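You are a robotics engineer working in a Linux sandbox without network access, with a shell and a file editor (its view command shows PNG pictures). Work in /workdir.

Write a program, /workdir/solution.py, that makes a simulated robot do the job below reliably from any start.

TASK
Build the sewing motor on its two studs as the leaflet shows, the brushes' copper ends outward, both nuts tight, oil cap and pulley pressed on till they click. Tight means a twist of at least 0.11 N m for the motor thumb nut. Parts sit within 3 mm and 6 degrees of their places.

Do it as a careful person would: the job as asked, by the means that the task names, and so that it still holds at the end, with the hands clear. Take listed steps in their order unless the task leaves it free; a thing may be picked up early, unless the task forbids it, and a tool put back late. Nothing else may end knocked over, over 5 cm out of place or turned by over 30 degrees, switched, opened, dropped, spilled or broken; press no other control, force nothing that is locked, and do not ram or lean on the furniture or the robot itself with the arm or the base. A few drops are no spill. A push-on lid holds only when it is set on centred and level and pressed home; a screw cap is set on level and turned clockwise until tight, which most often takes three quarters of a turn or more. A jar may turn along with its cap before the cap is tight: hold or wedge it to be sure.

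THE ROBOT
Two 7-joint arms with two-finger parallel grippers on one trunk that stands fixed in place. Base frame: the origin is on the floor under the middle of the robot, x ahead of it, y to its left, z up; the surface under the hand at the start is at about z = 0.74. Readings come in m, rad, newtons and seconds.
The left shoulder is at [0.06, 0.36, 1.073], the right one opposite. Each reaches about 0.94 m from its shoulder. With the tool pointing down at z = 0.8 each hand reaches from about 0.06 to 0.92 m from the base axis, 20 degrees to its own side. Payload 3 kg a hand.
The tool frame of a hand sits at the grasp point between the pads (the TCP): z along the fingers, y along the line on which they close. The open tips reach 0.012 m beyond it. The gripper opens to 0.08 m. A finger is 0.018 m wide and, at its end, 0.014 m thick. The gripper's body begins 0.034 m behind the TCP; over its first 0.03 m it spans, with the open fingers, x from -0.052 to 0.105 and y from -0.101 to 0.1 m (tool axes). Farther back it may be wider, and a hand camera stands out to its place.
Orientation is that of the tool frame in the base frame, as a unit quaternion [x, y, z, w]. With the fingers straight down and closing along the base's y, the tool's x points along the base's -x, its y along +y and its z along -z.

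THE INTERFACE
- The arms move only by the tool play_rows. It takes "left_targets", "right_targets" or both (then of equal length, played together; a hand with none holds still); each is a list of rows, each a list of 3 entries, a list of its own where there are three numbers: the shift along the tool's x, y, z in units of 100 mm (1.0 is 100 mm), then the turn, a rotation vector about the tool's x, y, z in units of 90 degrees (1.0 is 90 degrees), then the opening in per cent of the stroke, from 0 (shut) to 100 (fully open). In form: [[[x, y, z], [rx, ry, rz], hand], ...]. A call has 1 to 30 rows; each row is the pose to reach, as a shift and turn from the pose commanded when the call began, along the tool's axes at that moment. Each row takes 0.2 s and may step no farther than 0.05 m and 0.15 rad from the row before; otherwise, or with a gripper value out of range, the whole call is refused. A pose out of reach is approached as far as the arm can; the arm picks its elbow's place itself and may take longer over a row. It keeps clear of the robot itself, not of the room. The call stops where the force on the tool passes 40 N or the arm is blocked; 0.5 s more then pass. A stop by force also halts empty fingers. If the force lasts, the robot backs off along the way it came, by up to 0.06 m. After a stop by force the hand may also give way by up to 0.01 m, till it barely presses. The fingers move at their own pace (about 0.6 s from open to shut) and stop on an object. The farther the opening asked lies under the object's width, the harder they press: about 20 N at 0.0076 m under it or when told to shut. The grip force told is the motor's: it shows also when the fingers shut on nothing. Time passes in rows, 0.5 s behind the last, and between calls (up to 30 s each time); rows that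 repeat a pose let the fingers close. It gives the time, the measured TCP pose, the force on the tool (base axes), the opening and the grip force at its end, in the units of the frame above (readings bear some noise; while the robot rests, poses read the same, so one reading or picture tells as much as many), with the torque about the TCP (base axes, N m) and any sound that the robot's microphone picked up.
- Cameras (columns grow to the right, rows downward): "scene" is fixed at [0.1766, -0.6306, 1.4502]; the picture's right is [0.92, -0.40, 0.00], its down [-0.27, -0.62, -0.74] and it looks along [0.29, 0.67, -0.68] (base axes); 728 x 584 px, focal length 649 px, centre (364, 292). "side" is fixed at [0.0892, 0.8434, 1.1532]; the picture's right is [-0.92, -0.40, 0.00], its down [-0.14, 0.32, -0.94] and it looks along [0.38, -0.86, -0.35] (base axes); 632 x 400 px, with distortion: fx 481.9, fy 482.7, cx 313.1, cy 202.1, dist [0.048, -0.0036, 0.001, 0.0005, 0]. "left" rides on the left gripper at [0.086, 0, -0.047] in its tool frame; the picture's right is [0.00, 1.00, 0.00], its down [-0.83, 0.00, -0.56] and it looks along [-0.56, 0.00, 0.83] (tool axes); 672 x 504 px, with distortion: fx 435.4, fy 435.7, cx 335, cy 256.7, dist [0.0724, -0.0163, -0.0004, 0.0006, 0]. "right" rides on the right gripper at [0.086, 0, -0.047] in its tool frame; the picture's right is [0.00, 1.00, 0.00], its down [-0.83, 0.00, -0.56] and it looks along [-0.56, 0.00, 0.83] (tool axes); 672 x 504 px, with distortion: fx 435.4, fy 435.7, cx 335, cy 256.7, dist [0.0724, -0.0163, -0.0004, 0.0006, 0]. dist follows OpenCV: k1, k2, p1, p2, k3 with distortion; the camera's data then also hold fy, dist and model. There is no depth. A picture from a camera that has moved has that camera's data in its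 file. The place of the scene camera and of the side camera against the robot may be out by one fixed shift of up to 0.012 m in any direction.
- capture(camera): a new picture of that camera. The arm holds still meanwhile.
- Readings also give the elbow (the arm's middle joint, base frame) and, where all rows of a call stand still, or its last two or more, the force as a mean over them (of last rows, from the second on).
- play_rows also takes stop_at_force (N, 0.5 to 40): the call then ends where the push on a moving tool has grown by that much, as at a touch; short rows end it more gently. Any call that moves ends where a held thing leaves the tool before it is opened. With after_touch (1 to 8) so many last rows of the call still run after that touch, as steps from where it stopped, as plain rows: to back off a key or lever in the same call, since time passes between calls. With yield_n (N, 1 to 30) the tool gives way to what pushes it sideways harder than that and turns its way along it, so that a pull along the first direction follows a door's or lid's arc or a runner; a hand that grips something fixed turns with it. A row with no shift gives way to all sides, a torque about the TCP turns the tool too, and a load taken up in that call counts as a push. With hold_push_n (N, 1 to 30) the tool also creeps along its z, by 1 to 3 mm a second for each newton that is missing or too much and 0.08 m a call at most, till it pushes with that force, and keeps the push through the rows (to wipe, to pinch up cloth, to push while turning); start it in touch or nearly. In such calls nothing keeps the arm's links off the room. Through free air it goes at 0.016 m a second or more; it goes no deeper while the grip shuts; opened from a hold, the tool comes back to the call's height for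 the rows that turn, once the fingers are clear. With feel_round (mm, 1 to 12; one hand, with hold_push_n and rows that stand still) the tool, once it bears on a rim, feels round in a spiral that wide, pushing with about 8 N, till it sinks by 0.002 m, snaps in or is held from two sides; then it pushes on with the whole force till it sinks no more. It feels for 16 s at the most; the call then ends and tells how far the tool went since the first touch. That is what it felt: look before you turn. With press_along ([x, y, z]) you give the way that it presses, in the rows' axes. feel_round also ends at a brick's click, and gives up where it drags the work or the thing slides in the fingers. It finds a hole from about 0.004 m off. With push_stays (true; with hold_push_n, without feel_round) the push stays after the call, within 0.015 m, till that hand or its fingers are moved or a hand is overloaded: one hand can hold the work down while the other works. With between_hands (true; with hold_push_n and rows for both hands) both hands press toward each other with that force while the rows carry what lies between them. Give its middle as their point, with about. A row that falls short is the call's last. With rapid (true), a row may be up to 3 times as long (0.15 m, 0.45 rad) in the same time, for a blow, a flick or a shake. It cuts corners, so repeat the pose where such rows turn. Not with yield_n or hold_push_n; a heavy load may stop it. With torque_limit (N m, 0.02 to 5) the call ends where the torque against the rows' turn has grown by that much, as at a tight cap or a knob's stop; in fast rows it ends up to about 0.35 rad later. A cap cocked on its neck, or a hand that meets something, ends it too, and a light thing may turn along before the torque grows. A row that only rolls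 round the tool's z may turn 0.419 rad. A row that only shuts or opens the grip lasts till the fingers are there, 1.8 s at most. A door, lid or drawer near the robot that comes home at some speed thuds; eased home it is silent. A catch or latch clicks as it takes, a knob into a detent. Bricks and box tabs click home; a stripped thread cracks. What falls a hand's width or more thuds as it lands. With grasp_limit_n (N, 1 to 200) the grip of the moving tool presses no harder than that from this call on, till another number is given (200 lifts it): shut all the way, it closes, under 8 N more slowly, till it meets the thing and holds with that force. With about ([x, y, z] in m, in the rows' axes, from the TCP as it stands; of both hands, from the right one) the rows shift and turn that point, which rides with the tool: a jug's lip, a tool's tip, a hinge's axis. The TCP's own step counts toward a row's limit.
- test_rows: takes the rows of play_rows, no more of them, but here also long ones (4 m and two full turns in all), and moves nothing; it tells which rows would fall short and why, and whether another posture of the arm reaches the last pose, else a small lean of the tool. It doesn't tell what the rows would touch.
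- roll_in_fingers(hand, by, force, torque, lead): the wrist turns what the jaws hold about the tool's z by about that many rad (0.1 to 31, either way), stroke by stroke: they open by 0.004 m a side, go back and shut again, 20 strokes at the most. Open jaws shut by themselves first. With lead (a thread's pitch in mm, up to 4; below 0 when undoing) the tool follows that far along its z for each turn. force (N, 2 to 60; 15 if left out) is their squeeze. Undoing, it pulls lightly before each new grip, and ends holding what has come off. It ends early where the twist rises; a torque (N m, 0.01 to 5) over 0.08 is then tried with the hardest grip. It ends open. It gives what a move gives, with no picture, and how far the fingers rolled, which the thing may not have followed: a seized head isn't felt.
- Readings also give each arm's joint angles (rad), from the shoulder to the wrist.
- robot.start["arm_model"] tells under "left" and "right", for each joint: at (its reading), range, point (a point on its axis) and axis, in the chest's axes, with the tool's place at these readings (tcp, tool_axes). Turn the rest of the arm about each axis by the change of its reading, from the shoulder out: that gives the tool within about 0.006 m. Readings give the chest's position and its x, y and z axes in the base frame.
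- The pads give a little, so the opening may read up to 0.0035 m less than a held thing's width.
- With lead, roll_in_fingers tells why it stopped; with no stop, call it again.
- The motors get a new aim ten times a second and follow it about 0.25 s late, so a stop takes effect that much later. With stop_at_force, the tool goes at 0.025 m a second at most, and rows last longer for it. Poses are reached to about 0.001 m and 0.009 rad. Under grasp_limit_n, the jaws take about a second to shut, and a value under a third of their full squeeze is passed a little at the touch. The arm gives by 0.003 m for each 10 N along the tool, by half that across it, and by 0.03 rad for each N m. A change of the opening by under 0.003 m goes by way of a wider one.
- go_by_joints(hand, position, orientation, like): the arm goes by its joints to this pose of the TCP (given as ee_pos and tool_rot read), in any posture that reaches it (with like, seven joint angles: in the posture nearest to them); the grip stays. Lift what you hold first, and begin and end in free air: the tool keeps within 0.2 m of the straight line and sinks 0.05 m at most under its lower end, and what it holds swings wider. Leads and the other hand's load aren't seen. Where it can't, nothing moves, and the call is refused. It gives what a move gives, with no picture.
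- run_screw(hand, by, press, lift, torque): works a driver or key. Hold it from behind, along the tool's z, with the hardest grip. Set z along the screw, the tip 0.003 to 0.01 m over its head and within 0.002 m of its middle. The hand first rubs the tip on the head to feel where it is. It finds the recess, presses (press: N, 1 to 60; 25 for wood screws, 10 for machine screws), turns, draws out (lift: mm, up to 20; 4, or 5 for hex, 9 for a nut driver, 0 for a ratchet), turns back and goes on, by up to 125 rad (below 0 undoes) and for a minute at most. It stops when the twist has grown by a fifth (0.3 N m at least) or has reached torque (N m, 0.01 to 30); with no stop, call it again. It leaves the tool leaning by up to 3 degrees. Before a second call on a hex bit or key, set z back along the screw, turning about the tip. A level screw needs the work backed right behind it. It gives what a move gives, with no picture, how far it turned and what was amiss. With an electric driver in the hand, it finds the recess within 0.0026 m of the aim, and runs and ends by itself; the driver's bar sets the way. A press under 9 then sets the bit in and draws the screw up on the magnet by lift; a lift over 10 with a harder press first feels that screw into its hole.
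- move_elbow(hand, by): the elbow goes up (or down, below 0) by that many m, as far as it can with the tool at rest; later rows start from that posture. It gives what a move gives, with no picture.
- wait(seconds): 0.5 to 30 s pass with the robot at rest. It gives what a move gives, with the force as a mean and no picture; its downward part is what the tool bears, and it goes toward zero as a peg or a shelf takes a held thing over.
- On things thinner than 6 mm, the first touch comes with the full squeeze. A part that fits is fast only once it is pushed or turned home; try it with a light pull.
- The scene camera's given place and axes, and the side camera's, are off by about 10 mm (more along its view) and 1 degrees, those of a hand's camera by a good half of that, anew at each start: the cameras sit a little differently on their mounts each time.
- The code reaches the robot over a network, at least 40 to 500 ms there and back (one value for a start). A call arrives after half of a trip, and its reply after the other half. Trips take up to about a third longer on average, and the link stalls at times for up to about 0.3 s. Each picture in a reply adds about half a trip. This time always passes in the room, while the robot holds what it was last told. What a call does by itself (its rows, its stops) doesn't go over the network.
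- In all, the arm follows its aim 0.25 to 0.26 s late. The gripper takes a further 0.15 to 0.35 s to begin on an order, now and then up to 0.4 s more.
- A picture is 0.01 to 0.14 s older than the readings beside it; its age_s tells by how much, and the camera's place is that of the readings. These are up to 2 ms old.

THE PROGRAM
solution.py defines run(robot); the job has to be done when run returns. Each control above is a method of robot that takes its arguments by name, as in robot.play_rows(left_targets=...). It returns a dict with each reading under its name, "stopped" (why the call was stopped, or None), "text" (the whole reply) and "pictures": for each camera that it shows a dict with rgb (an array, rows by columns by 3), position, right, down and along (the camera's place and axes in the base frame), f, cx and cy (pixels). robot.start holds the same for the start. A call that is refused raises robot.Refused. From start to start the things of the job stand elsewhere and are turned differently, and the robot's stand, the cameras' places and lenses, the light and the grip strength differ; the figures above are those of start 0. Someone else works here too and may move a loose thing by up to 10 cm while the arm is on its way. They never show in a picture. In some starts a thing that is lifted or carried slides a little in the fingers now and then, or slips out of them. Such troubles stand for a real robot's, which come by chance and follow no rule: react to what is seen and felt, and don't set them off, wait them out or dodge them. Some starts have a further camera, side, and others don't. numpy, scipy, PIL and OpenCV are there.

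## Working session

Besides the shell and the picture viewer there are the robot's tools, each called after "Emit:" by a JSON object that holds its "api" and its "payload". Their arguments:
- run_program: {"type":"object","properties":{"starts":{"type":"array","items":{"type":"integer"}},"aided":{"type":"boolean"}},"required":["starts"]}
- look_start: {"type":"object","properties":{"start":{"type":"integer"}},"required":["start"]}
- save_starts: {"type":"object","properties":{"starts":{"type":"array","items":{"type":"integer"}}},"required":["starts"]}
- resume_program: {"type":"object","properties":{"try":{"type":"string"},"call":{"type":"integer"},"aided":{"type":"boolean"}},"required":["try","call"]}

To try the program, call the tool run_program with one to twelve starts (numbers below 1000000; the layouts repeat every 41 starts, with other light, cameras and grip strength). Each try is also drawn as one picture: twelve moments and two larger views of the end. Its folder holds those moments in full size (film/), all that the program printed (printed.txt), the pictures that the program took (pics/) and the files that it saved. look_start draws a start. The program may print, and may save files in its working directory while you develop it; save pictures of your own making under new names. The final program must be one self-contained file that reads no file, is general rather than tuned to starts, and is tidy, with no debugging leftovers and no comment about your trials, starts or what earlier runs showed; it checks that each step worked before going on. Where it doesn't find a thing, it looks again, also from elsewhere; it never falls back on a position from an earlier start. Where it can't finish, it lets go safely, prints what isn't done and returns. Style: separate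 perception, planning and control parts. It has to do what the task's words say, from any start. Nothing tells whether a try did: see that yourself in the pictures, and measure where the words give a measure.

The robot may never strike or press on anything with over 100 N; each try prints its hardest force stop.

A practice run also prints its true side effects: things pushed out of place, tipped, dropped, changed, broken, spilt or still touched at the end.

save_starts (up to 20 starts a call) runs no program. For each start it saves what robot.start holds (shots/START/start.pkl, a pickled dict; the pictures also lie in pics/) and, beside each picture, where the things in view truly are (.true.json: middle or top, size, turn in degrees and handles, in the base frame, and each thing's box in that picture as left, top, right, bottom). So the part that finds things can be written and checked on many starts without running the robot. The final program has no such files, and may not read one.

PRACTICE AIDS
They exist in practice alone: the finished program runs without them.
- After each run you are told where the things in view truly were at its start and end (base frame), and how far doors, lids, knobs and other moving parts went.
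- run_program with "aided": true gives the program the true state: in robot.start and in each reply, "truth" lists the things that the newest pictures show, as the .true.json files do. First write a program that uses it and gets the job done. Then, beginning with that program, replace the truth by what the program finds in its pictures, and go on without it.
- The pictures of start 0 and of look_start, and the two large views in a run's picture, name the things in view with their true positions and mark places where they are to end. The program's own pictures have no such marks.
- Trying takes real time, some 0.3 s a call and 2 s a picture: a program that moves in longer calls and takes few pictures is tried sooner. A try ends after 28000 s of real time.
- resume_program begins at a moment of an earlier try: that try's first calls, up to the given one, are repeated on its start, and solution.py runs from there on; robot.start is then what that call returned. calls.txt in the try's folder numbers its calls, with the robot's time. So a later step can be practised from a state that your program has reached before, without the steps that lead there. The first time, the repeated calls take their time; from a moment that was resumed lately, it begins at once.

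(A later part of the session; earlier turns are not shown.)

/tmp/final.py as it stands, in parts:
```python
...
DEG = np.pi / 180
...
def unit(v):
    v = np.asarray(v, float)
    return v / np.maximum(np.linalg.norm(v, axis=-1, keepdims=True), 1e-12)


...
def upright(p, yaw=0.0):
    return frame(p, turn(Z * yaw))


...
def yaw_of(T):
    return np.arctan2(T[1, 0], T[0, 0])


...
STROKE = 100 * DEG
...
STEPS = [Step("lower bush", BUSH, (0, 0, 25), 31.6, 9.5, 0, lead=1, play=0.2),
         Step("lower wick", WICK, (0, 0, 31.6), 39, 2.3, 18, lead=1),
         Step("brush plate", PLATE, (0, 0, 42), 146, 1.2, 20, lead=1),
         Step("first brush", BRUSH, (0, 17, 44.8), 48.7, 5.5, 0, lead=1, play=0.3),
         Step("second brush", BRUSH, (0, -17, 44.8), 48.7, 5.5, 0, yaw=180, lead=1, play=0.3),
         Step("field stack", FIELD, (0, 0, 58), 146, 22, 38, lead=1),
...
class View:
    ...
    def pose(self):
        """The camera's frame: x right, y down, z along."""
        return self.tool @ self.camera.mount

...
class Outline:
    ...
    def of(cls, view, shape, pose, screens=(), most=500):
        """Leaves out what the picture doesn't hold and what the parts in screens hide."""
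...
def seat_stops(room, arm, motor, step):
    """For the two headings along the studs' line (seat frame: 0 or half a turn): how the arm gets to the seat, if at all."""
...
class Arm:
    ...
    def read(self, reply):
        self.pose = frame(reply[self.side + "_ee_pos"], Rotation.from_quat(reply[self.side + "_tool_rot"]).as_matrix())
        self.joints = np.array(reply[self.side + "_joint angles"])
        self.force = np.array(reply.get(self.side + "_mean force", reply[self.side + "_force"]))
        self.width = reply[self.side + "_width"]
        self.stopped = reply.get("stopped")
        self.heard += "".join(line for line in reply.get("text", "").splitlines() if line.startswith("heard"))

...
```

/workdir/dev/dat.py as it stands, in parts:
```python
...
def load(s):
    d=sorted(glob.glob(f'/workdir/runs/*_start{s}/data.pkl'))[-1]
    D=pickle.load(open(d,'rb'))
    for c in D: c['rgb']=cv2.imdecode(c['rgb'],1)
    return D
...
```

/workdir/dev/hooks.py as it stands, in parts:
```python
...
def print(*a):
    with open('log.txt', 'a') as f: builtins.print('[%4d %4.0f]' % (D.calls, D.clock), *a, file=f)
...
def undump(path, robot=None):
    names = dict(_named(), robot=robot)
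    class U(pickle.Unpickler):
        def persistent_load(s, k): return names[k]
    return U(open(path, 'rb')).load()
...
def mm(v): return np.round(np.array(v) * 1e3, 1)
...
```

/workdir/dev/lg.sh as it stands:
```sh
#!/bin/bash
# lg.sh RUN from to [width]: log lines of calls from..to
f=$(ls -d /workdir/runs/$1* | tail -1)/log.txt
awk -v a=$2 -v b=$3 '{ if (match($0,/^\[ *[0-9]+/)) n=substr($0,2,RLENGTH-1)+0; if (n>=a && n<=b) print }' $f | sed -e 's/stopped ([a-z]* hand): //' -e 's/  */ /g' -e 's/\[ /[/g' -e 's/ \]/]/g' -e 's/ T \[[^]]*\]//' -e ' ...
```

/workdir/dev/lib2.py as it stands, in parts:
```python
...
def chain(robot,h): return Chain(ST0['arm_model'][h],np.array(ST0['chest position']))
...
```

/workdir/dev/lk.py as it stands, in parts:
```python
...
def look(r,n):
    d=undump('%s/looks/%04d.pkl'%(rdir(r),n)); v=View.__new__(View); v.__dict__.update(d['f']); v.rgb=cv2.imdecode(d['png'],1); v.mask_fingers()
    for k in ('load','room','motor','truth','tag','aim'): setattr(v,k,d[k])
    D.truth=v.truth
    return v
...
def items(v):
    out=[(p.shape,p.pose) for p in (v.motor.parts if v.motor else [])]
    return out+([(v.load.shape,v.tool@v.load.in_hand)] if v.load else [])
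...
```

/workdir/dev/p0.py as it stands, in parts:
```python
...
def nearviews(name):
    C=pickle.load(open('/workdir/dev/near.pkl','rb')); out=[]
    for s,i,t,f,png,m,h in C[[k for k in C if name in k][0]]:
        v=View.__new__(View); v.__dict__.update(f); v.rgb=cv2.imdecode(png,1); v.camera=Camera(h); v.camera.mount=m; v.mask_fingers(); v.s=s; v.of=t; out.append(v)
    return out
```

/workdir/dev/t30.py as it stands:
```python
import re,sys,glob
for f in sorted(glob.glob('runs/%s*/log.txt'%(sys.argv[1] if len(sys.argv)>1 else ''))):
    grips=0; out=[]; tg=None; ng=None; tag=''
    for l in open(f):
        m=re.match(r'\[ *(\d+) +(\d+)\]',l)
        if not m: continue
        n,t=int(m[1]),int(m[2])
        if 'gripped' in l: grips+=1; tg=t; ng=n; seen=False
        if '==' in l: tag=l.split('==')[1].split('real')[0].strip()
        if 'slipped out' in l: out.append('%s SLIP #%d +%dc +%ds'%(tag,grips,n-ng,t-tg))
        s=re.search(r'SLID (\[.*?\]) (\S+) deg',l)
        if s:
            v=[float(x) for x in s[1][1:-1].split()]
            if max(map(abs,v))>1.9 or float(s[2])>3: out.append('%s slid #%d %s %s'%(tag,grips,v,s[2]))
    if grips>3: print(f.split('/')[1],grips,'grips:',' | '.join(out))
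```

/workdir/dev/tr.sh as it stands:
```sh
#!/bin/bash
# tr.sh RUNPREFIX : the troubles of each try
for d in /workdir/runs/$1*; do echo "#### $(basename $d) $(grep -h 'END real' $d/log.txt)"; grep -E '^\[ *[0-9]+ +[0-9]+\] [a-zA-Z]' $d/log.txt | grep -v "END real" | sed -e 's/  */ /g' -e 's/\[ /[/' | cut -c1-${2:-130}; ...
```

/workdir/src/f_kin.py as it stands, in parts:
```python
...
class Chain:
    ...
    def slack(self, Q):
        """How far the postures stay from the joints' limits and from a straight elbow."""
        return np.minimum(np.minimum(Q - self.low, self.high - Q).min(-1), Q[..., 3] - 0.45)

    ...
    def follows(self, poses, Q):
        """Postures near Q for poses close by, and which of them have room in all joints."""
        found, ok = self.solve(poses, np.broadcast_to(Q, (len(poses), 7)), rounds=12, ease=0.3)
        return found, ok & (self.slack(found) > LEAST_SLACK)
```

```bash
cd /workdir; export OMP_NUM_THREADS=1 OPENBLAS_NUM_THREADS=1; cat > /tmp/a.py <<'E'
exec(open('/workdir/dev/lk.py').read().split("if __name__")[0])
C=pickle.load(open('/workdir/dev/near.pkl','rb')); print({k:len(v) for k,v in C.items()})
for n in ('nut','bush'):
    V=nearviews(n)
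    for v in V[:14]:
        c=np.array(v.of['centre']); d=v.eye-c; print(n,v.s,v.of['tilt'],'dist %.0f slant %.0f bearing %.0f'%(1e3*np.linalg.norm(d),np.arccos(unit(d)[2])/DEG,np.arctan2(d[1],d[0])/DEG),mm(c))
E
python /tmp/a.py; cat dev/mock1.py | head -70
```

```text
{'carbon brush': 74, 'bearing bush': 83, 'armature': 79, 'brush plate': 44, 'oil cap': 47, 'felt oil wick': 14, 'upper end shield': 46, 'field stack': 39, 'thrust washer': 9, 'cooling fan': 4, 'stud sleeve': 17}
# control-flow test: perfect arms, stubbed perception, random troubles
exec(open('/workdir/dev/t12.py').read().split("if __name__")[0])
import random,traceback
P=float(os.environ.get('P',0.06))
def luck(p=1): return random.random()<P*p
class Mock:
    class Refused(Exception): pass
    def __init__(s):
        s.start=pickle.load(open('/workdir/shots/0/start.pkl','rb')); s.st=dict(s.start); s.n=0; s.want=0.02; s.strokes=0
        s.C={h:Chain(s.start['arm_model'][h],np.array(s.start['chest position'])) for h in ('left','right')}
    def T(s,h): return frame(s.st[h+'_ee_pos'],Rotation.from_quat(s.st[h+'_tool_rot']).as_matrix())
    def set(s,h,T,q):
        Q,ok=s.C[h].solve(T[None],np.array([q]),ease=0.2)
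        if not ok[0]: T=s.C[h].tools(Q)[0]
        s.st[h+'_ee_pos']=T[:3,3]; s.st[h+'_tool_rot']=Rotation.from_matrix(T[:3,:3]).as_quat(); s.st[h+'_joint angles']=Q[0]
    def play_rows(s,**kw):
        h='left' if 'left_targets' in kw else 'right'; rows=kw[h+'_targets']; r=rows[-1]; s.n+=1; s.st['stopped']=None; s.st['text']=''
        assert 1<=len(rows)<=30; prev=np.eye(4)
        for x in rows:
            T=frame(np.array(x[0])*0.1,turn(np.array(x[1])*np.pi/2)); d,a=gap_between(prev,T); v=turn_vector(prev[:3,:3].T@T[:3,:3])
            assert d<=0.05 and a<=(0.419 if np.hypot(*v[:2])<0.02 and d<0.002 else 0.15),(d,a,v); prev=T
        if kw.get('stop_at_force',0)>4 and luck(): s.st['stopped']='force'; r=rows[len(rows)//2]
        if kw.get('stop_at_force',0)>20 and not luck(3): s.st['text']='heard: snap'
        if 'torque_limit' in kw:
            s.strokes+=1
            if s.strokes>4 and not luck(2): s.st['stopped']='torque'; r=rows[0]
        s.set(h,s.T(h)@frame(np.array(r[0])*0.1,turn(np.array(r[1])*np.pi/2)),s.st[h+'_joint angles'])
        w=r[2]*0.0008
        s.st[h+'_width']=w if w>0 else (s.want if s.st[h+'_width']>0 else 0)
        return s.st
    def go_by_joints(s,hand,position,orientation,like):
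        s.n+=1; s.st['stopped']=None; s.set(hand,frame(position,Rotation.from_quat(orientation).as_matrix()),like)
        if luck(0.3) and any(a.load for a in bench.arms if a.side==hand):
            s.st[hand+'_width']=0; a=[a for a in bench.arms if a.load][0]; lost.append(a.load.kind)
        return s.st
    def wait(s,seconds): return s.st
    def capture(s,camera): return dict(pictures=s.start['pictures'])
class V:
    def __init__(s,pic,cam,tcp,w): s.tool=[a for a in bench.arms if a.camera is cam][0].pose
View=V
def resight(room,view,part):
    if luck(0.5): lost.append(part.kind); return None
    p=Part(part.kind,part.pose,part.on_peg); p.merit=0.6; return p
def measure_gripped(view,part,askew): return inverse(view.tool)@part.pose
def measure_load(view,load,screens=()): return frame(Z*0.003,turn(Y*0.1))@load.in_hand if luck(0.5) else load.in_hand
def measure_motor(view,motor,load=None): return not luck()
def measure_plate(*a): pass
def measure_shaft(*a): pass
def find_base(room,views,known=()): return bench.motor.base
def measure_seated(view,motor,step):
    p=Part(step.kind,shifted(motor.seat(step),Z*0.004*luck(5))); p.merit=0.1 if luck(3) else 0.5; return p
def refresh(self,views):
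    for kind in set(s.kind for s in STEPS):
        if sum(s.kind is kind for s in STEPS[len(self.motor.parts)-1:])>len(self.loose(kind)) and not luck(6):
            p=Part(kind,np.eye(4)); sp=free_spots(self.room,p,self.motor,self.arms)
            p.pose=self.room.rest_pose(kind.shape,turn(Z*random.random()*6)@random.choice(kind.rests),random.choice(sp)); self.room.parts.append(p); print('   refound',kind.name,round(tilt_of(p.pose)/DEG))
Bench.refresh=refresh
_c=Builder.close_on
def close_on(s,arm,part,pick,hold): rb.want=hold.width-0.0005; rb.strokes=0; return _c(s,arm,part,pick,hold)
Builder.close_on=close_on
for s in map(int,sys.argv[1:]):
    random.seed(s); lost=[]; rb=Mock(); bench=Bench(rb); bench.room,bench.motor,_=scene(s); t=time.time()
    for a in bench.arms: a.move(shifted(a.aim,Z*(1.14-a.aim[2,3])))
    print('====',s)
    try: build(bench)
    except Exception: traceback.print_exc()
    print(s,'calls',rb.n,'%.0fs'%(time.time()-t),flush=True)Traceback (most recent call last):
  File "/tmp/a.py", line 4, in <module>
    V=nearviews(n)
  File "<string>", line 35, in nearviews
IndexError: list index out of range
```

```bash
cd /workdir; f() { bash dev/lg.sh $1 $2 $3 ${4:-150} | grep -v -E 'pushed|> let_go|> set_down| \. z|==|look_near'; }; echo 199 brush; f 036_start199 452 518; echo 199 field; f 036_start199 757 868; echo 200 cap; f 036_start200 865 1049
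```

```text
199 brush
[452 761] DROP carbon brush from h190 v0.12 motor 17 looks [446, 449, 452] TRUE went 125 z8 tilt 90 base [116.2 -31.7] FOUND1 ['carbon brush at [351.9
[452 761] plan right carbon brush lean -0 head 74 c1.4 open+14 PUT lean 0 tilt 0 at [511.7 -58.8]
[457 774] resight carbon brush at [347.5 123. 5.9] tilt 0 yaw -18 m0.40 truth-[4.5 14. 2.1] tilt90 moved [-4.5 -16.5 0.]
[457 774] plan right carbon brush lean -0 head 72 c0.5 open+14 PUT lean -0 tilt 0 at [511.6 -58.8]
[460 778] resight None moved 
[460 778] > refute
[465 789] refresh 1 views: missing ['carbon brush'] new []
[468 796] refresh 2 views: missing ['carbon brush'] new []
[471 815] refresh 3 views: missing ['carbon brush'] new []
[471 815] > look_everywhere
[497 874] refresh 8 views: missing [] new ['carbon brush at [352.3 136.2 2.9] tilt 90 yaw 46 m0.24 truth-[-0.3 0.8 5.1] tilt90']
[497 874] plan left carbon brush lean -0 head 76 c2.3 open+14 PUT lean 0 tilt 90 at [510.1 -53.1]
[502 890] resight carbon brush at [351. 134.5 5.9] tilt 180 yaw -17 m0.44 truth-[1. 2.5 2.1] tilt90 moved [-1.3 -1.7 3.]
[502 890] plan left carbon brush lean 47 head -17 c10.5 open+14 PUT lean -22 tilt 111 at [511.6 -53.3]
[507 900] resight None moved 
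[507 900] > refute
[512 909] refresh 1 views: missing ['carbon brush'] new []
[515 914] refresh 2 views: missing ['carbon brush'] new []
[518 923] refresh 3 views: missing ['carbon brush'] new []
[518 923] first brush: it isn't to be found
[518 923] GAVE UP first brush
[518 923] plan left brush plate lean 0 head 93 c0.5 open+14 
199 field
[757 1360] RECOVERED second nut
[762 1365] load m0.66 w17.0 truth-[-0.2 -0.5 0.1] tilt0
[766 1373] plan left field stack lean -0 head 124 c0.4 open+12 PUT lean 0 tilt 0 at [371.7 -158.9]
[772 1384] resight field stack at [512.4 175.1 23.8] tilt 0 yaw -7 m0.61 truth-[-0.4 -0.1 0.2] tilt0 moved [-0.1 -0.2 0.]
[778 1392] gripped w68.0 in hand [0.3 -0.1 31.] vs [0.3 0. 31.] m0.44 grip 36.9 truth-[-0.3 -0.1 0.2] tilt0
[781 1397] field stack: the field stack slipped out
[785 1402] resight None moved 
[785 1402] refresh 1 views: missing ['carbon brush', 'oil wick'] new ['field stack at [508.8 174. 23.8] tilt 0 yaw 171 m0.60 truth-[0.2 0. 0.2] tilt0'
[788 1407] resight None moved 
[788 1407] resight None moved 
[788 1407] refresh 2 views: missing ['carbon brush', 'oil wick'] new []
[791 1415] resight None moved 
[791 1415] resight None moved 
[791 1415] resight None moved 
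[791 1415] refresh 3 views: missing ['carbon brush', 'oil wick'] new []
[791 1415] plan left field stack lean 0 head 41 c0.2 open+12 PUT lean -0 tilt 0 at [371.7 -158.9]
[795 1427] resight field stack at [509.3 174.4 23.8] tilt 0 yaw 171 m0.64 truth-[-0.3 -0.4 0.2] tilt0 moved [0.5 0.5 0.]
[801 1435] gripped w67.3 in hand [0.3 -0. 29.3] vs [0.4 0.2 29.9] m0.59 grip 37.2 truth-[-0.2 0.4 -0.3] tilt0
[807 1443] load m0.51 w67.3 truth-[-0.5 0.1 -0.2] tilt0
[811 1449] plan left field stack lean 0 head 81 c0.3 open+14 
[816 1457] resight None moved 
[816 1457] > refute
[820 1463] refresh 1 views: missing ['carbon brush', 'oil wick'] new ['field stack at [247.5 -155.3 14.9] tilt 90 yaw 179 m0.29 truth-[124.5 1.3 15.1]
[823 1474] refresh 2 views: missing ['carbon brush', 'field stack', 'oil wick'] new []
[826 1506] refresh 3 views: missing ['carbon brush', 'field stack', 'oil wick'] new []
[826 1506] > look_everywhere
[852 1565] resight None moved 
[852 1565] resight None moved 
[852 1565] resight None moved 
[852 1565] refresh 8 views: missing ['oil wick'] new ['field stack at [255. 6.1 14.9] tilt 90 yaw -154 m0.39 truth-[117. -160.1 15.1] tilt10', 'carbon
[852 1565] plan left field stack lean 10 head -35 c6.1 open+4 SKEW PUT lean 10 tilt 90 at [369.9 317.4]
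[858 1607] resight None moved 
[858 1607] > refute
[862 1613] resight None moved 
[862 1613] refresh 1 views: missing ['carbon brush', 'field stack', 'oil wick'] new []
[865 1619] resight None moved 
[865 1619] resight None moved 
[865 1619] refresh 2 views: missing ['carbon brush', 'field stack', 'oil wick'] new []
[868 1624] resight None moved 
[868 1624] resight None moved 
[868 1624] resight None moved 
[868 1624] refresh 3 views: missing ['carbon brush', 'field stack', 'oil wick'] new []
[868 1624] field stack: it isn't to be found
[868 1624] GAVE UP field stack
[868 1624] plan left thumb nut lean 0 head 150 c0.9 open+14 
200 cap
[865 1316] DROP oil cap from h141 v0.10 motor 249 looks [859, 862, 865] TRUE went 39 z5 tilt 180 base [-181.6 -221.5] FOUND1 ['oil cap at [461.9 -208.
[865 1316] plan left oil cap lean -29 head 99 c6.6 open+14 PUT lean 47 tilt 104 at [385.3 -255.5]
[871 1328] resight oil cap at [461.6 -207.8 5.] tilt 180 yaw -178 m0.39 truth-[0.4 -0.2 -0.] tilt180 moved [-0.2 0.5 0.]
[871 1328] plan left oil cap lean -29 head 98 c6.0 open+14 PUT lean 47 tilt 104 at [384.3 -254.7]
[874 1334] resight oil cap at [461.8 -207.9 5.] tilt 180 yaw -179 m0.39 truth-[0.2 -0.1 -0.] tilt180 moved [0.2 -0.1 0.]
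[881 1342] gripped w33.1 in hand [3. -0. 4.7] vs [3.2 -0.2 5.1] m0.32 grip 32.6 truth-[0.1 -0.1 -0.4] tilt180
[887 1352] load m0.41 w32.8 SLID [-0.6 -0. 1.5] 0.7 deg truth-[-0.1 -0.1 0.6] tilt106
[891 1358] plan right oil cap lean 47 head 60 c8.6 open+14 PUT lean -29 tilt 14 at [521.2 -177.9]
[899 1371] resight oil cap at [372.5 -274. 5.] tilt 180 yaw -180 m0.40 truth-[0.5 0. -0.] tilt180 moved [-9.3 -15.1 -11.9]
[899 1371] plan right oil cap lean 47 head 170 c6.5 open+14 PUT lean -29 tilt 104 at [519.4 -174.7]
[904 1380] resight oil cap at [373.3 -274. 5.] tilt 180 yaw 175 m0.44 truth-[-0.3 -0. -0.] tilt180 moved [0.7 0.1 -0.]
[904 1380] plan right oil cap lean 47 head 176 c6.1 open+14 PUT lean -29 tilt 104 at [526.5 -180.2]
[907 1385] resight oil cap at [373.1 -273.6 5.] tilt 180 yaw -176 m0.44 truth-[-0.1 -0.4 -0.] tilt180 moved [-0.2 0.4 -0.]
[907 1385] plan right oil cap lean 47 head 176 c6.1 open+14 PUT lean -29 tilt 104 at [519.4 -174.7]
[910 1390] resight oil cap at [373.1 -273.5 5.] tilt 180 yaw -128 m0.41 truth-[-0.1 -0.5 -0.] tilt180 moved [0. 0.1 0.]
[916 1398] gripped w33.0 in hand [-1.9 0.1 7.2] vs [-2.3 -0.3 7.6] m0.33 grip 32.9 truth-[-0.2 0.1 -0.6] tilt180
[919 1401] REFUSED go_by_joints it found no way there; nothing moved {'position': array([0.52, -0.17, 1.06]), 'like': array([2.32, 0.53, -1.87, 2.31, 
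[924 1409] load m0.40 w33.0 truth-[-0.1 -0.5 -0.1] tilt104
[928 1415] plan right oil cap lean 47 head 120 c7.1 open+14 PUT lean -29 tilt 14 at [401.8 -257.7]
[934 1424] resight oil cap at [530.7 -195.4 5.] tilt 180 yaw -180 m0.41 truth-[0.3 -0.6 -0.] tilt180 moved [8.8 -16.5 -11.9]
[934 1424] plan right oil cap lean -29 head -112 c6.4 open+14 PUT lean 47 tilt 104 at [406. -261.3]
[939 1434] resight oil cap at [530.9 -195.7 5.] tilt 180 yaw -180 m0.39 truth-[0.1 -0.3 -0.] tilt180 moved [0.2 -0.3 -0.]
[939 1434] plan right oil cap lean -29 head -19 c6.4 open+14 PUT lean 47 tilt 104 at [405.3 -262.3]
[944 1444] resight oil cap at [531.4 -195.9 5.] tilt 180 yaw -150 m0.51 truth-[-0.4 -0.1 -0.] tilt180 moved [0.5 -0.2 0.]
[944 1444] plan right oil cap lean -29 head -10 c6.0 open+14 PUT lean 47 tilt 104 at [406.7 -258.9]
[948 1451] resight oil cap at [530.7 -195.6 5.] tilt 180 yaw -151 m0.49 truth-[0.3 -0.4 -0.] tilt180 moved [-0.7 0.2 0.]
[948 1451] plan right oil cap lean -29 head -6 c6.0 open+14 PUT lean 47 tilt 104 at [405.3 -255.5]
[951 1456] resight oil cap at [531.1 -195.7 5.] tilt 180 yaw -150 m0.50 truth-[-0.1 -0.3 -0.] tilt180 moved [0.3 -0.1 0.]
[951 1456] plan right oil cap lean -29 head -13 c6.0 open+14 PUT lean 47 tilt 104 at [406.7 -258.9]
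[954 1461] resight oil cap at [531.2 -195.8 5.] tilt 180 yaw -150 m0.50 truth-[-0.2 -0.2 -0.] tilt180 moved [0.1 -0.1 0.]
[960 1469] gripped w33.5 in hand [2.9 0. 5.1] vs [3.2 -0.1 5.7] m0.54 grip 33.3 truth-[-0.1 -0. -0.6] tilt180
[966 1478] load m0.53 w33.1 SLID [-0.1 -0. 0.2] 1.2 deg truth-[-0.2 0.3 -1.1] tilt105
[970 1485] plan left oil cap lean -29 head -180 c7.7 open+14 PUT lean 47 tilt 14 at [401.9 339.9]
[975 1496] resight None moved 
[975 1496] > refute
[979 1502] refresh 1 views: missing [] new ['oil cap at [385.3 -260.6 5.] tilt 0 yaw -1 m0.63 truth-[-1.3 -0.4 -0.] tilt180', 'fan at [562.8 -324.7 0.
[979 1502] plan right oil cap lean 0 head -166 c1.7 open+14 
[984 1524] resight oil cap at [384.6 -261. 5.] tilt 180 yaw 180 m0.44 truth-[-0.6 0. -0.] tilt180 moved [-0.6 -0.5 0.]
[984 1524] plan right oil cap lean -29 head 29 c6.4 open+14 PUT lean 47 tilt 104 at [383.2 336.4]
[988 1535] resight oil cap at [384.6 -260.9 5.] tilt 180 yaw -180 m0.51 truth-[-0.6 -0.1 -0.] tilt180 moved [-0. 0.2 0.]
[988 1535] plan right oil cap lean -29 head 21 c5.9 open+14 PUT lean 47 tilt 104 at [519.4 -174.7]
[991 1540] resight oil cap at [384.9 -260.7 5.] tilt 180 yaw 180 m0.50 truth-[-0.9 -0.3 -0.] tilt180 moved [0.3 0.2 0.]
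[997 1548] gripped w32.9 in hand [3.4 -0. 5.5] vs [3.7 -0.2 6.1] m0.49 grip 33.1 truth-[-0.9 -0.2 -0.6] tilt180
[1003 1558] load m0.55 w32.9 SLID [0.2 -0. 0.4] 2.6 deg truth-[0.4 -0.4 -0.6] tilt106
[1007 1564] plan right oil cap lean 47 head 120 c7.2 open+14 PUT lean -29 tilt 14 at [402.9 -258.3]
[1012 1573] resight oil cap at [532.1 -192.9 5.] tilt 180 yaw 180 m0.41 truth-[-0.1 0.9 -0.] tilt180 moved [10.2 -14. -11.9]
[1012 1573] plan right oil cap lean -29 head -8 c6.4 open+14 PUT lean 47 tilt 104 at [406.7 -258.9]
[1017 1585] resight oil cap at [532.6 -192.5 5.] tilt 180 yaw 30 m0.53 truth-[-0.6 0.5 -0.] tilt180 moved [0.6 0.4 0.]
[1017 1585] plan right oil cap lean -29 head -10 c5.9 open+14 PUT lean 47 tilt 104 at [406.7 -258.9]
[1020 1589] resight oil cap at [532.6 -192.4 5.] tilt 180 yaw 30 m0.53 truth-[-0.6 0.4 -0.] tilt180 moved [-0.1 0.1 0.]
[1020 1589] plan right oil cap lean -29 head -6 c5.9 open+14 PUT lean 47 tilt 104 at [406.5 -260.2]
[1023 1594] resight oil cap at [532.7 -192.5 5.] tilt 180 yaw 30 m0.54 truth-[-0.7 0.5 -0.] tilt180 moved [0.1 -0.1 0.]
[1029 1601] gripped w32.8 in hand [2.8 0. 5.1] vs [3.1 -0.2 5.7] m0.56 grip 33.3 truth-[-0.6 -0.3 -0.7] tilt180
[1035 1611] load m0.53 w32.8 truth-[-0.2 0.2 -0.4] tilt104
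[1039 1617] plan right oil cap lean 39 head -15 c10.3 open+14 PUT lean -30 tilt 21 at [521. -177.4]
[1044 1625] resight oil cap at [385.5 -252.5 5.] tilt 180 yaw 176 m0.54 truth-[-0.5 -0.5 -0.] tilt180 moved [-16.4 6.4 -11.9]
[1044 1625] plan right oil cap lean -29 head 19 c6.6 open+14 PUT lean 47 tilt 104 at [383.2 336.4]
[1049 1635] resight oil cap at [385.7 -252.5 5.] tilt 180 yaw -180 m0.51 truth-[-0.7 -0.5 -0.] tilt180 moved [0.2 -0. 0.]
[1049 1635] GAVE UP oil cap
[1049 1635] plan right upper shield lean 0 head 29 c0.3 open+14 
```

```bash
cd /workdir; bash dev/lg.sh 036_start167 766 850 190 | grep -v -E 'pushed|load m' | cut -c1-175 | head -50; bash dev/lg.sh 036_start126 120 215 170 | grep -v -E 'load m|miss' | head -40
```

```text
[766 1165] . z21.1 F [0.4 0.4 1.] stopped in row 8 (right hand): FORCE; lies on the row's line, as far along as t
[768 1167] == second nut real 2681
[768 1167] plan right thumb nut lean 0 head -30 c0.1 open+14 
[772 1172] resight thumb nut at [459.7 140.5 7.] tilt 0 yaw 0 m0.73 moved [-2.5 -0.7 0.]
[780 1181] gripped w16.8 in hand [0. -0.1 15.8] vs [0. 0.4 16.3] m0.67 grip 31.2 
[785 1187] miss(tool) [-2.1 0.2] z190.1 pose-aim [0.5 -0.2 -0.1] base [334.2 -3.9] 164.88 m0.47 F [0.01 -0.09 -0.13]
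[789 1192] miss(tool) [0.3 -0.3] z163.6 pose-aim [-0.1 0.5 1.2] base [333.8 -4.3] 165.15 m0.41 F [0.13 0. -0.3]
[790 1194] . z155.9 F [0. -0.5 0.7] stopped in row 3 (right hand): FORCE; lies on the row's line, as far along as t
[834 1343] ~ limit 0.080 rows 10 stopped in row 10 w16.7 g30.9 F [6.8 -1.8 -0.1] []
[838 1356] ~ limit 0.080 rows 10 stopped in row 8 ( w17.0 g31.4 F [6.5 -1.7 -0.1] []
[842 1368] ~ limit 0.080 rows 10 stopped in row 5 ( w16.9 g31.2 F [4.2 1. 0.1] []
[844 1376] ~ limit 0.080 rows 10 stopped in row 9 ( w16.8 g31.3 F [4. 0. -0.1] []
[846 1386] ~ limit 0.140 rows 20 stopped in row 20 w16.9 g30.6 F [0.1 -0.4 1.2] []
[848 1392] ~ limit 0.140 rows 20 stopped in row 6 ( w0.1 g21.6 F [-1. -0.2 0.1] []
[849 1392] REAL TIME OUT
[850 1392] REAL TIME OUT
[850 1392] Traceback (most recent call last):
 File "solution.py", line 2574, in build
 if not builder.complete(step):
 ~~~~~~~~~~~~~~~~^^^^^^
 File "solution.py", line 2540, in complete
 if self.attempt(step):
 ~~~~~~~~~~~~^^^^^^
 File "solution.py", line 2683, in g
 try: return f(*a, **k)
 ~^^^^^^^^^
 File "solution.py", line 2647, in g
 r = f(*a, **k)
 File "solution.py", line 2556, in attempt
 return self.transfer(plan_step(self.room, self.bench.arms, self.motor, step, self.bench.loose(step.kind)), step)
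 ~~~~~~~~~~~~~^^^^^^^^^^^^^^^^^^^^^^^^^^^^^^^^^^^^^^^^^^^^^^^^^^^^^^^^^^^^^^^^^^^^^^^^^^^^^^^^^^^^^^^^^^^^
 File "solution.py", line 2505, in transfer
 self.fit(plan.arm, step)
 ~~~~~~~~^^^^^^^^^^^^^^^^
 File "solution.py", line 2473, in fit
 felt = self.insert(arm, step)
 File "solution.py", line 2424, in insert
 self.screw_down(arm, step, height)
 ~~~~~~~~~~~~~~~^^^^^^^^^^^^^^^^^^^
 File "solution.py", line 2451, in screw_down
 tight = seated and (sum(stopped_by(TIGHTER, 40 * DEG, 2 * DEG) for _ in range(3)) > 1 or stopped_by(TIGHT, 40 * DEG, 2 * DEG))
 ~~~^^^^^^^^^^^^^^^^^^^^^^^^^^^^^^^^^^^^^^^^^^^^^^^^^^^^^^^^^^
 File "solution.py", line 2451, in <genexpr>
 tight = seated and (sum(stopped_by(TIGHTER, 40 * DEG, 2 * DEG) for _ in range(3)) > 1 or stopped_by(TIGHT, 40 * DEG, 2 * DEG))
 ~~~~~~~~~~^^^^^^^^^^^^^^^^^^^^^^^^^^^^
 File "solution.py", line 2444, in stopped_by
 arm.play([(arm.aim, NUT_OPENING)] + [(pose, NUT_OPENING) for pose in back] + [(start, NUT_OPENING), (start, 0)])
 ~~~~~~~~^^^^^^^^^^^^^^^^^^^^^^^^^^^^^^^^^^^^^^^^^^^^^^^^^^^^^^^^^^^^^^^^^^^^^^^^^^^^^^^^^^^^^^^^^^^^^^^^^^^^^^^^
 File "solution.py", line 1988, in play
 self.read(self.robot.play_rows(**{self.side + "_targets": targets}, **options))
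[123 183] lower bush: the lower bush can't be lined up
[124 186] > set_down
[127 189] > let_go
[129 193] . z20.4 F [0.3 1.1 0.6] stopped in row 8 (right hand): FORCE; lies on the row's line, as far along as t
[131 195] == lower bush real 512
[131 195] plan left bearing bush lean 0 head 61 c0.5 open+14 
[139 208] resight bearing bush at [284.3 -112.9 7.] tilt 0 yaw 1 m0.70 truth-[-0.3 -0.1 -0.] tilt0 moved [0.2 0. 0.]
[145 216] gripped w14.4 in hand [1. 0.1 19.8] vs [1. -0.2 20.1] m0.58 grip 39.1 truth-[0.5 0.1 -0.3] tilt0
[147 218] lower bush: the left arm didn't get there (out of reach)
[147 218] > set_down
[151 224] > let_go
[153 228] . z19.9 F [0.3 0.2 -0.2] stopped in row 8 (left hand): FORCE; lies on the row's line, as far along as th
[155 230] == lower bush real 561
[155 230] plan left bearing bush lean 0 head 90 c0.1 open+14 
[160 234] resight bearing bush at [461.5 140.7 7.] tilt 0 yaw -0 m0.72 truth-[0.5 0.3 -0.] tilt0 moved [-0.7 -0.3 0.]
[166 241] gripped w14.8 in hand [0.4 0.1 20.8] vs [0.4 -0.2 20.8] m0.52 grip 38.1 truth-[0.2 0.3 0.] tilt0
[173 255] pushed True in 1 short 0.0 F [0. -0.3 0.3]
```

```bash
cd /workdir; ls runs/036_start167 runs/036_start167/film; sed -n '826,850p' runs/036_start167/calls.txt | cut -c1-200; bash dev/lg.sh 036_start167 640 735 190 | grep -E '~|seated|plan|miss' | cut -c1-150; tail -22 runs/036_start167/log.txt | grep true | cut -c1-100 | head -8; cat runs/036_start167/printed.txt | tail -12 | cut -c1-400
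```

```text
runs/036_start167:
calls.txt
film
film.png
log.txt
looks
pics
printed.txt
solution.py
state

runs/036_start167/film:
00_0s.png
01_45s.png
02_116s.png
03_187s.png
04_260s.png
05_366s.png
06_503s.png
07_689s.png
08_899s.png
09_1109s.png
10_1301s.png
11_1393s.png
826 1310.7 s play_rows
827 1314.5 s play_rows
828 1318.8 s play_rows
829 1323.0 s play_rows
830 1326.4 s play_rows
831 1330.4 s play_rows
832 1334.3 s play_rows
833 1338.2 s play_rows
834 1342.6 s play_rows
835 1346.1 s play_rows
836 1348.8 s play_rows
837 1352.8 s play_rows
838 1355.8 s play_rows
839 1359.8 s play_rows
840 1362.4 s play_rows
841 1366.5 s play_rows
842 1368.3 s play_rows
843 1372.0 s play_rows
844 1375.8 s play_rows
845 1379.5 s play_rows
846 1386.5 s play_rows
847 1389.8 s play_rows
848 1391.6 s play_rows
849 1391.8 s capture
850 1392.1 s capture
[652 912] miss(tool) [-0.3 -0.2] z187.9 pose-aim [0.2 0.3 0.1] base [336. -3.7] 163.51 m0.52 F [0.25 0.29 -0.03]
[656 917] miss(tool) [-0.2 0.1] z164.9 pose-aim [0.1 0.4 -0.2] base [335.7 -3.8] 163.32 m0.47 F [-0.09 0.15 0.18]
[662 926] seated stud sleeve at [361.7 -10.7 129.5] tilt 2 yaw 164 m0.55 truth-[0.3 -0.3 0.5] tilt0 off [0.4 0.5 -0.4]
[662 926] plan right thumb nut lean 0 head -90 c1.9 open+14 
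[679 950] miss(tool) [0.4 -0.4] z190.1 pose-aim [-0.1 0.2 -0.1] base [336.1 -3.6] 163.31 m0.44 F [-0.4 -0.06 -0.31]
[683 955] miss(tool) [0.4 0.2] z164.8 pose-aim [-0.5 0.1 -0.3] base [336.1 -3.6] 163.59 m0.49 F [0.23 0.12 -0.37]
[728 1098] ~ limit 0.080 rows 10 stopped in row 6 ( w17.0 g30.9 F [0. -0.4 0.9] []
[730 1102] ~ limit 0.080 rows 10 stopped in row 2 ( w17.0 g30.6 F [-0.2 -1.3 0.4] []
[732 1109] ~ limit 0.140 rows 20 stopped in row 8 ( w17.0 g30.8 F [-1.3 0.1 0.] []
[734 1114] ~ limit 0.140 rows 20 stopped in row 3 ( w16.9 g31.2 F [-0.9 0.5 1.] []
[ 854 1392]   true sewing motor board [-88.7 -17.6   1. ] tilt 0 yaw 105
[ 854 1392]   true belt pulley [-219.   208.6    8. ] tilt 0 yaw -92
[ 854 1392]   true folded red t-shirt [ 150.3 -688.8   19. ] tilt 0 yaw 106
[ 854 1392]   true bearing bush [-12.7  -3.7  32. ] tilt 0 yaw -6
[ 854 1392]   true felt oil wick [-12.5  -4.6  35. ] tilt 0 yaw 139
[ 854 1392]   true brush plate [-13.   -2.7  50. ] tilt 0 yaw 16
[ 854 1392]   true carbon brush [ -7.7 -18.9  51. ] tilt 0 yaw -165
[ 854 1392]   true carbon brush [-16.1  13.   51. ] tilt 0 yaw 16
```

```bash
cd /workdir; export OMP_NUM_THREADS=1 OPENBLAS_NUM_THREADS=1; sed -n 8,105p src/f_kin.py; bash dev/tr.sh 036_start126 110 | head -24; cat > /tmp/a.py <<'E'
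exec(open('/workdir/dev/lk.py').read().split("if __name__")[0])
b=undump('/workdir/runs/036_start167/state/768.pkl')
for arm in b.arms:
    s=seat_stops(b.room,arm,b.motor,STEPS[16])
    for h,st in s.items():
        rolled=np.array([st.pose@upright((0,0,0),r) for r in np.linspace(-STROKE,STROKE,5)/2]); Q,ok=arm.chain.follows(rolled,st.posture)
        print(arm.side,h,'c%.1f'%st.cost,mm(st.pose[:3,3]),'head %.0f'%(yaw_of(st.pose)/DEG),Q[0].round(2),Q[-1].round(2),arm.chain.slack(Q).round(2))
v=look('036_start167',789); print(v.camera.side,yaw_of(v.tool)/DEG,mm(v.tool[:3,3]))
print(b.arms[1].chain.low if hasattr(b.arms[1].chain,'low') else '')
E
python /tmp/a.py
```

```text
ANY_HEADING = np.arange(4) * np.pi / 2


def grip_axes(heading, lean=0.0):
    """Tool axes with the fingers down and the camera towards heading; a lean raises the camera's side."""
    return turn(Z * heading) @ turn(Y * -lean) @ np.diag([1.0, -1.0, -1.0])


class Chain:
    """The joints of one arm."""

    def __init__(self, model, chest):
        self.home = np.array(model["at"])
        self.low, self.high = np.array(model["range"]).T
        self.axes = unit(model["axis"])
        self.pivots = np.array(model["point"]) + chest
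        self.tool = frame(np.array(model["tcp"]) + chest, np.array(model["tool_axes"]).T)
        self.side = np.sign(self.pivots[0, 1])
        self.cross = np.array([np.cross(np.eye(3), a) for a in self.axes])

    def links(self, Q):
        """For postures Q (n x 7): how each link has moved from the home posture (n x 7 x 4 x 4)."""
        a = (Q - self.home)[..., None, None]
        steps = np.zeros(Q.shape + (4, 4))
        steps[..., :3, :3] = np.eye(3) + np.sin(a) * self.cross + (1 - np.cos(a)) * (self.cross @ self.cross)
        steps[..., :3, 3] = self.pivots - (steps[..., :3, :3] @ self.pivots[..., None])[..., 0]
        steps[..., 3, 3] = 1
        for k in range(1, 7):
            steps[:, k] = steps[:, k - 1] @ steps[:, k]
        return steps

    def tools(self, Q):
        return self.links(Q)[:, 6] @ self.tool

    def solve(self, poses, Q, rounds=25, ease=0.0):
        """Postures near Q that put the tool at poses, and which of them do; ease steers clear of the limits."""
        Q = np.array(Q, float)
        for k in range(rounds + 1):
            L = self.links(Q)
            T = L[:, 6] @ self.tool
            miss = np.c_[poses[:, :3, 3] - T[:, :3, 3], turn_vector(poses[:, :3, :3] @ T[:, :3, :3].transpose(0, 2, 1))]
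            if k == rounds or (not ease and np.abs(miss).max() < 1e-4):
                return Q, np.abs(miss).max(1) < 1e-3
            axes = (L[..., :3, :3] @ self.axes[..., None])[..., 0]
            pivots = (L[..., :3, :3] @ self.pivots[..., None])[..., 0] + L[..., :3, 3]
            J = np.concatenate([np.cross(axes, T[:, None, :3, 3] - pivots), axes], -1)
            pull = np.zeros_like(Q)
            if ease and k < rounds - 4:
                pull = ease * (np.maximum(self.low + 0.6 - Q, 0) - np.maximum(Q - self.high + 0.6, 0))
                pull[:, 2] -= 0.05 * ease * Q[:, 2]
            Jt = J.transpose(0, 2, 1)
            wanted = miss[..., None] - Jt @ pull[..., None]
            step = pull + (J @ np.linalg.solve(Jt @ J + 3e-4 * np.eye(6), wanted))[..., 0]
            step /= np.maximum(1, np.abs(step).max(1, keepdims=True) / 0.45)
            Q = np.clip(Q + step, self.low, self.high)

    def slack(self, Q):
        """How far the postures stay from the joints' limits and from a straight elbow."""
        return np.minimum(np.minimum(Q - self.low, self.high - Q).min(-1), Q[..., 3] - 0.45)

    def seeds(self, pose):
        """Elbow-up postures from which to look for a pose."""
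        way = pose[:3, 3] - 0.2 * pose[:3, 2] - self.pivots[0]
        bearing = -self.side * np.arctan2(way[1], way[0])
        spin = wrap(bearing + self.side * (yaw_of(pose) + np.pi) + 0.8) - 0.8
        spins = [spin] + [s for s in (spin - 2 * np.pi, spin + 2 * np.pi) if self.low[6] - 0.7 < s < self.high[6] + 0.7]
        return np.clip([[bearing - swivel, 0.3, swivel, 2.0, 0, 0.8, s] for s in spins for swivel in (0, 0.9, -0.9)],
                       self.low, self.high)

    def balls(self, Q):
        """Balls that cover the forearm and the wrist: their centres (n x m x 3) and radii."""
        L = self.links(Q)
        elbow, wrist = ((L[:, k, :3, :3] @ self.pivots[k]) + L[:, k, :3, 3] for k in (3, 5))
        across = L[:, 5, :3, :3] @ self.axes[5]
        centres = [elbow, (2 * elbow + wrist) / 3, (elbow + 2 * wrist) / 3, wrist + 0.06 * across, wrist - 0.06 * across,
                   wrist, (L[:, 6] @ self.tool @ [0, 0, -0.2, 1])[:, :3]]
        return np.stack(centres, 1), np.array([0.09, 0.085, 0.1, 0.07, 0.07, 0.07, 0.07])

    def postures(self, poses, now):
        """For each pose, a posture with room in all joints and near the present one, and its cost (inf: none).

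        Reaching far over to the other side, and close to the other arm, costs extra.
        """
        seeds = [self.seeds(T) for T in poses]
        owner = np.repeat(np.arange(len(poses)), [len(s) for s in seeds])
        Q, ok = self.solve(poses[owner], np.vstack(seeds), rounds=18, ease=0.6)
        slack = self.slack(Q)
        cost = 6 * np.maximum(0.4 - slack, 0) + 0.3 * np.abs(Q[:, 2]) + 0.4 * np.abs(Q[:, 4]) + 0.12 * np.abs(Q - now).sum(1)
        flange = (poses[owner] @ [0, 0, -0.15, 1])[:, :2] * [1, -self.side]
        cost += 6 * np.maximum(flange[:, 1] - 0.17, 0) + 30 * np.maximum(0.28 - np.linalg.norm(flange - SHOULDERS[0], axis=1), 0)
        cost[~ok | (slack < LEAST_SLACK)] = np.inf
        best = [np.flatnonzero(owner == k)[cost[owner == k].argmin()] for k in range(len(poses))]
        return Q[best], cost[best]

    def follows(self, poses, Q):
        """Postures near Q for poses close by, and which of them have room in all joints."""
        found, ok = self.solve(poses, np.broadcast_to(Q, (len(poses), 7)), rounds=12, ease=0.3)
        return found, ok & (self.slack(found) > LEAST_SLACK)
#### 036_start126 [1066 1610] END real 3703 cpu 182
[123 183] lower bush: the lower bush can't be lined up
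[147 218] lower bush: the left arm didn't get there (out of reach)
[308 440] the left arm didn't get there (out of reach)
[311 447] the left arm didn't get there (out of reach)
[582 805] armature: the right arm didn't get there (out of reach)
[1065 1610] REAL TIME OUT
[1066 1610] REAL TIME OUT
[1066 1610] Traceback (most recent call last):
left 0 c0.7 [361.3 -11.2 904. ] head 165 [ 0.9   0.07 -0.01  2.47  0.    0.6   1.49] [ 0.88  0.07  0.01  2.47 -0.    0.6  -0.25] [0.57 0.57 0.57 0.57 0.57]
left 1 c0.4 [361.3 -11.2 904. ] head -15 [ 0.89  0.07 -0.01  2.47  0.    0.6  -1.65] [ 0.86  0.07  0.03  2.47 -0.    0.6  -3.39] [0.57 0.57 0.57 0.57 0.26]
right 0 c0.6 [361.3 -11.2 904. ] head 165 [ 0.87  0.03 -0.02  2.53  0.    0.58  0.25] [ 0.86  0.03 -0.    2.53 -0.    0.58  2.  ] [0.51 0.51 0.51 0.51 0.08]
right 1 c0.3 [361.3 -11.2 904. ] head -15 [ 0.87  0.03 -0.02  2.53  0.    0.58 -2.89] [ 0.84  0.03  0.02  2.53 -0.    0.58 -1.14] [0.51 0.51 0.51 0.51 0.51]
right -14.980153890175309 [359.  -11.3 915.6]
[-2.8623 -1.7279 -2.8623  0.1047 -2.8623 -0.576  -3.6477]
```

View /workdir/runs/036_start167/film/10_1301s.png

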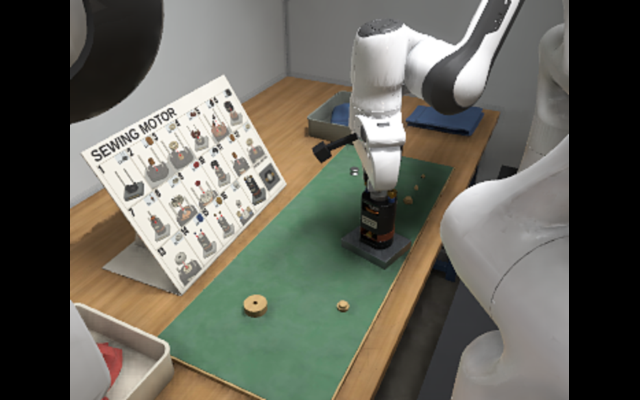

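```bash
cd /workdir; export OMP_NUM_THREADS=1; python dev/t30.py 2>&1 | tail -25 | cut -c1-200; grep -h '~ limit' runs/0{29,30,31,32,33,34,35,36}*/log.txt | python -c "
import sys,re,numpy as np
F=[np.hypot(*list(map(float,re.search(r'F \[([^\]]*)\]',l).group(1).split()))[:2]) for l in sys.stdin]; print(len(F),np.percentile(F,[25,50,75,90,95,100]).round(1))"; awk '$1>=684&&$1<=735||$1>=790{printf "%.1f ",$2-p} {p=$2}' runs/036_start167/calls.txt; echo; grep -c gripped runs/036*/log.txt | tr '\n' ' '; grep -h -E 'slipped out' runs/036*/log.txt | cut -c1-80
```

```text
029_start124 10 grips: lower wick slid #3 [-2.5, -0.2, 1.9] 2.3 | second brush slid #9 [-3.9, -0.0, 2.8] 14.5 | second brush slid #9 [2.7, -0.0, -2.1] 14.2 | second brush SLIP #10 +3c +5s
029_start125 7 grips: 
029_start126 22 grips: first brush slid #15 [-0.5, -0.0, -0.3] 3.3
029_start127 12 grips: lower bush slid #1 [3.7, 0.0, -1.9] 0.6 | lower bush SLIP #2 +1c +2s | second brush SLIP #8 +3c +9s | armature SLIP #12 +1c +2s
029_start128 6 grips: 
029_start141 21 grips: 
029_start142 19 grips: first brush slid #4 [2.5, 0.2, -2.2] 18.3 | first brush slid #4 [-10.7, 0.1, 7.2] 2.0 | first brush slid #6 [-5.6, 0.1, 3.5] 8.8 | second brush slid #8 [2.8, 0.3, -0.4] 13.3 | s
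029_start143 21 grips: 
029_start151 24 grips: 
029_start155 6 grips: 
029_start160 27 grips: 
036_start126 22 grips: fan slid #11 [-2.0, 0.1, 0.4] 0.5
036_start128 19 grips: 
036_start155 21 grips: 
036_start167 21 grips: oil cap slid #14 [5.2, -0.0, -2.8] 3.4
036_start168 14 grips: 
036_start183 27 grips: first brush slid #5 [0.4, -0.9, -0.5] 3.9 | second brush SLIP #9 +3c +5s | thrust washer slid #15 [1.7, -0.1, -1.4] 3.1
036_start184 8 grips: 
036_start199 32 grips: first sleeve SLIP #10 +2c +3s | first sleeve SLIP #11 +4c +6s | field stack SLIP #27 +3c +5s
036_start200 44 grips: field stack SLIP #4 +4c +5s | first brush slid #19 [-7.8, -0.2, 3.7] 16.1 | upper shield slid #39 [-4.2, 0.1, -0.9] 0.8 | armature SLIP #44 +2c +3s
036_start201 22 grips: armature SLIP #5 +3c +4s | armature slid #6 [3.0, 0.1, 1.5] 0.4 | first brush slid #13 [3.9, -0.1, -2.4] 8.6 | upper shield SLIP #19 +3c +5s | upper shield slid #21 [3.8, 0.0, 2
036_start202 42 grips: armature slid #28 [-3.5, 0.2, -1.2] 9.9
036_start203 37 grips: first sleeve slid #26 [2.4, -0.0, -1.6] 4.3 | first sleeve slid #31 [-5.1, -0.0, 3.2] 5.4
124 [0.6 1.  1.5 3.1 5.2 7.7]
2.3 3.2 2.6 3.7 2.7 3.4 2.7 3.7 2.6 3.7 2.7 3.1 2.7 4.1 2.7 4.0 2.7 3.1 2.6 4.3 2.7 4.1 2.7 3.6 2.7 3.5 2.7 3.7 2.8 3.5 2.6 4.0 2.6 3.9 2.7 3.8 2.7 3.7 2.7 4.3 2.7 3.5 2.6 3.9 2.2 3.5 1.2 3.2 3.4 3.3 1.8 3.4 2.0 3.4 2.7 3.3 2.6 3.4 2.6 3.4 2.7 3.3 2.7 3.6 2.7 3.9 3.1 3.8 2.7 3.8 2.6 3.9 2.7 4.3 2.7 3.5 2.6 3.9 2.7 4.2 3.0 4.3 3.1 3.7 2.7 3.9 3.1 3.7 2.6 3.8 4.3 4.2 3.4 4.0 3.9 3.9 4.4 3.5 2.7 4.0 3.0 4.0 2.6 4.1 1.8 3.7 3.8 3.7 7.0 3.3 1.8 0.2 0.3 0.2 0.3 
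runs/036_start126/log.txt:22 runs/036_start128/log.txt:19 runs/036_start155/log.txt:21 runs/036_start167/log.txt:21 runs/036_start168/log.txt:14 runs/036_start183/log.txt:27 runs/036_start184/log.txt:8 runs/036_start199/log.txt:32 runs/036_start200/log.txt:44 runs/036_start201/log.txt:22 runs/036_start202/log.txt:42 runs/036_start203/log.txt:37 [ 320  468] second brush: the carbon brush slipped out
[ 288  470] first sleeve: the stud sleeve slipped out
[ 324  548] first sleeve: the stud sleeve slipped out
[ 781 1397] field stack: the field stack slipped out
[ 153  252] field stack: the field stack slipped out
[1259 2020] armature: the armature slipped out
[ 254  502] armature: the armature slipped out
[ 755 1506] upper shield: the upper shield slipped out
```

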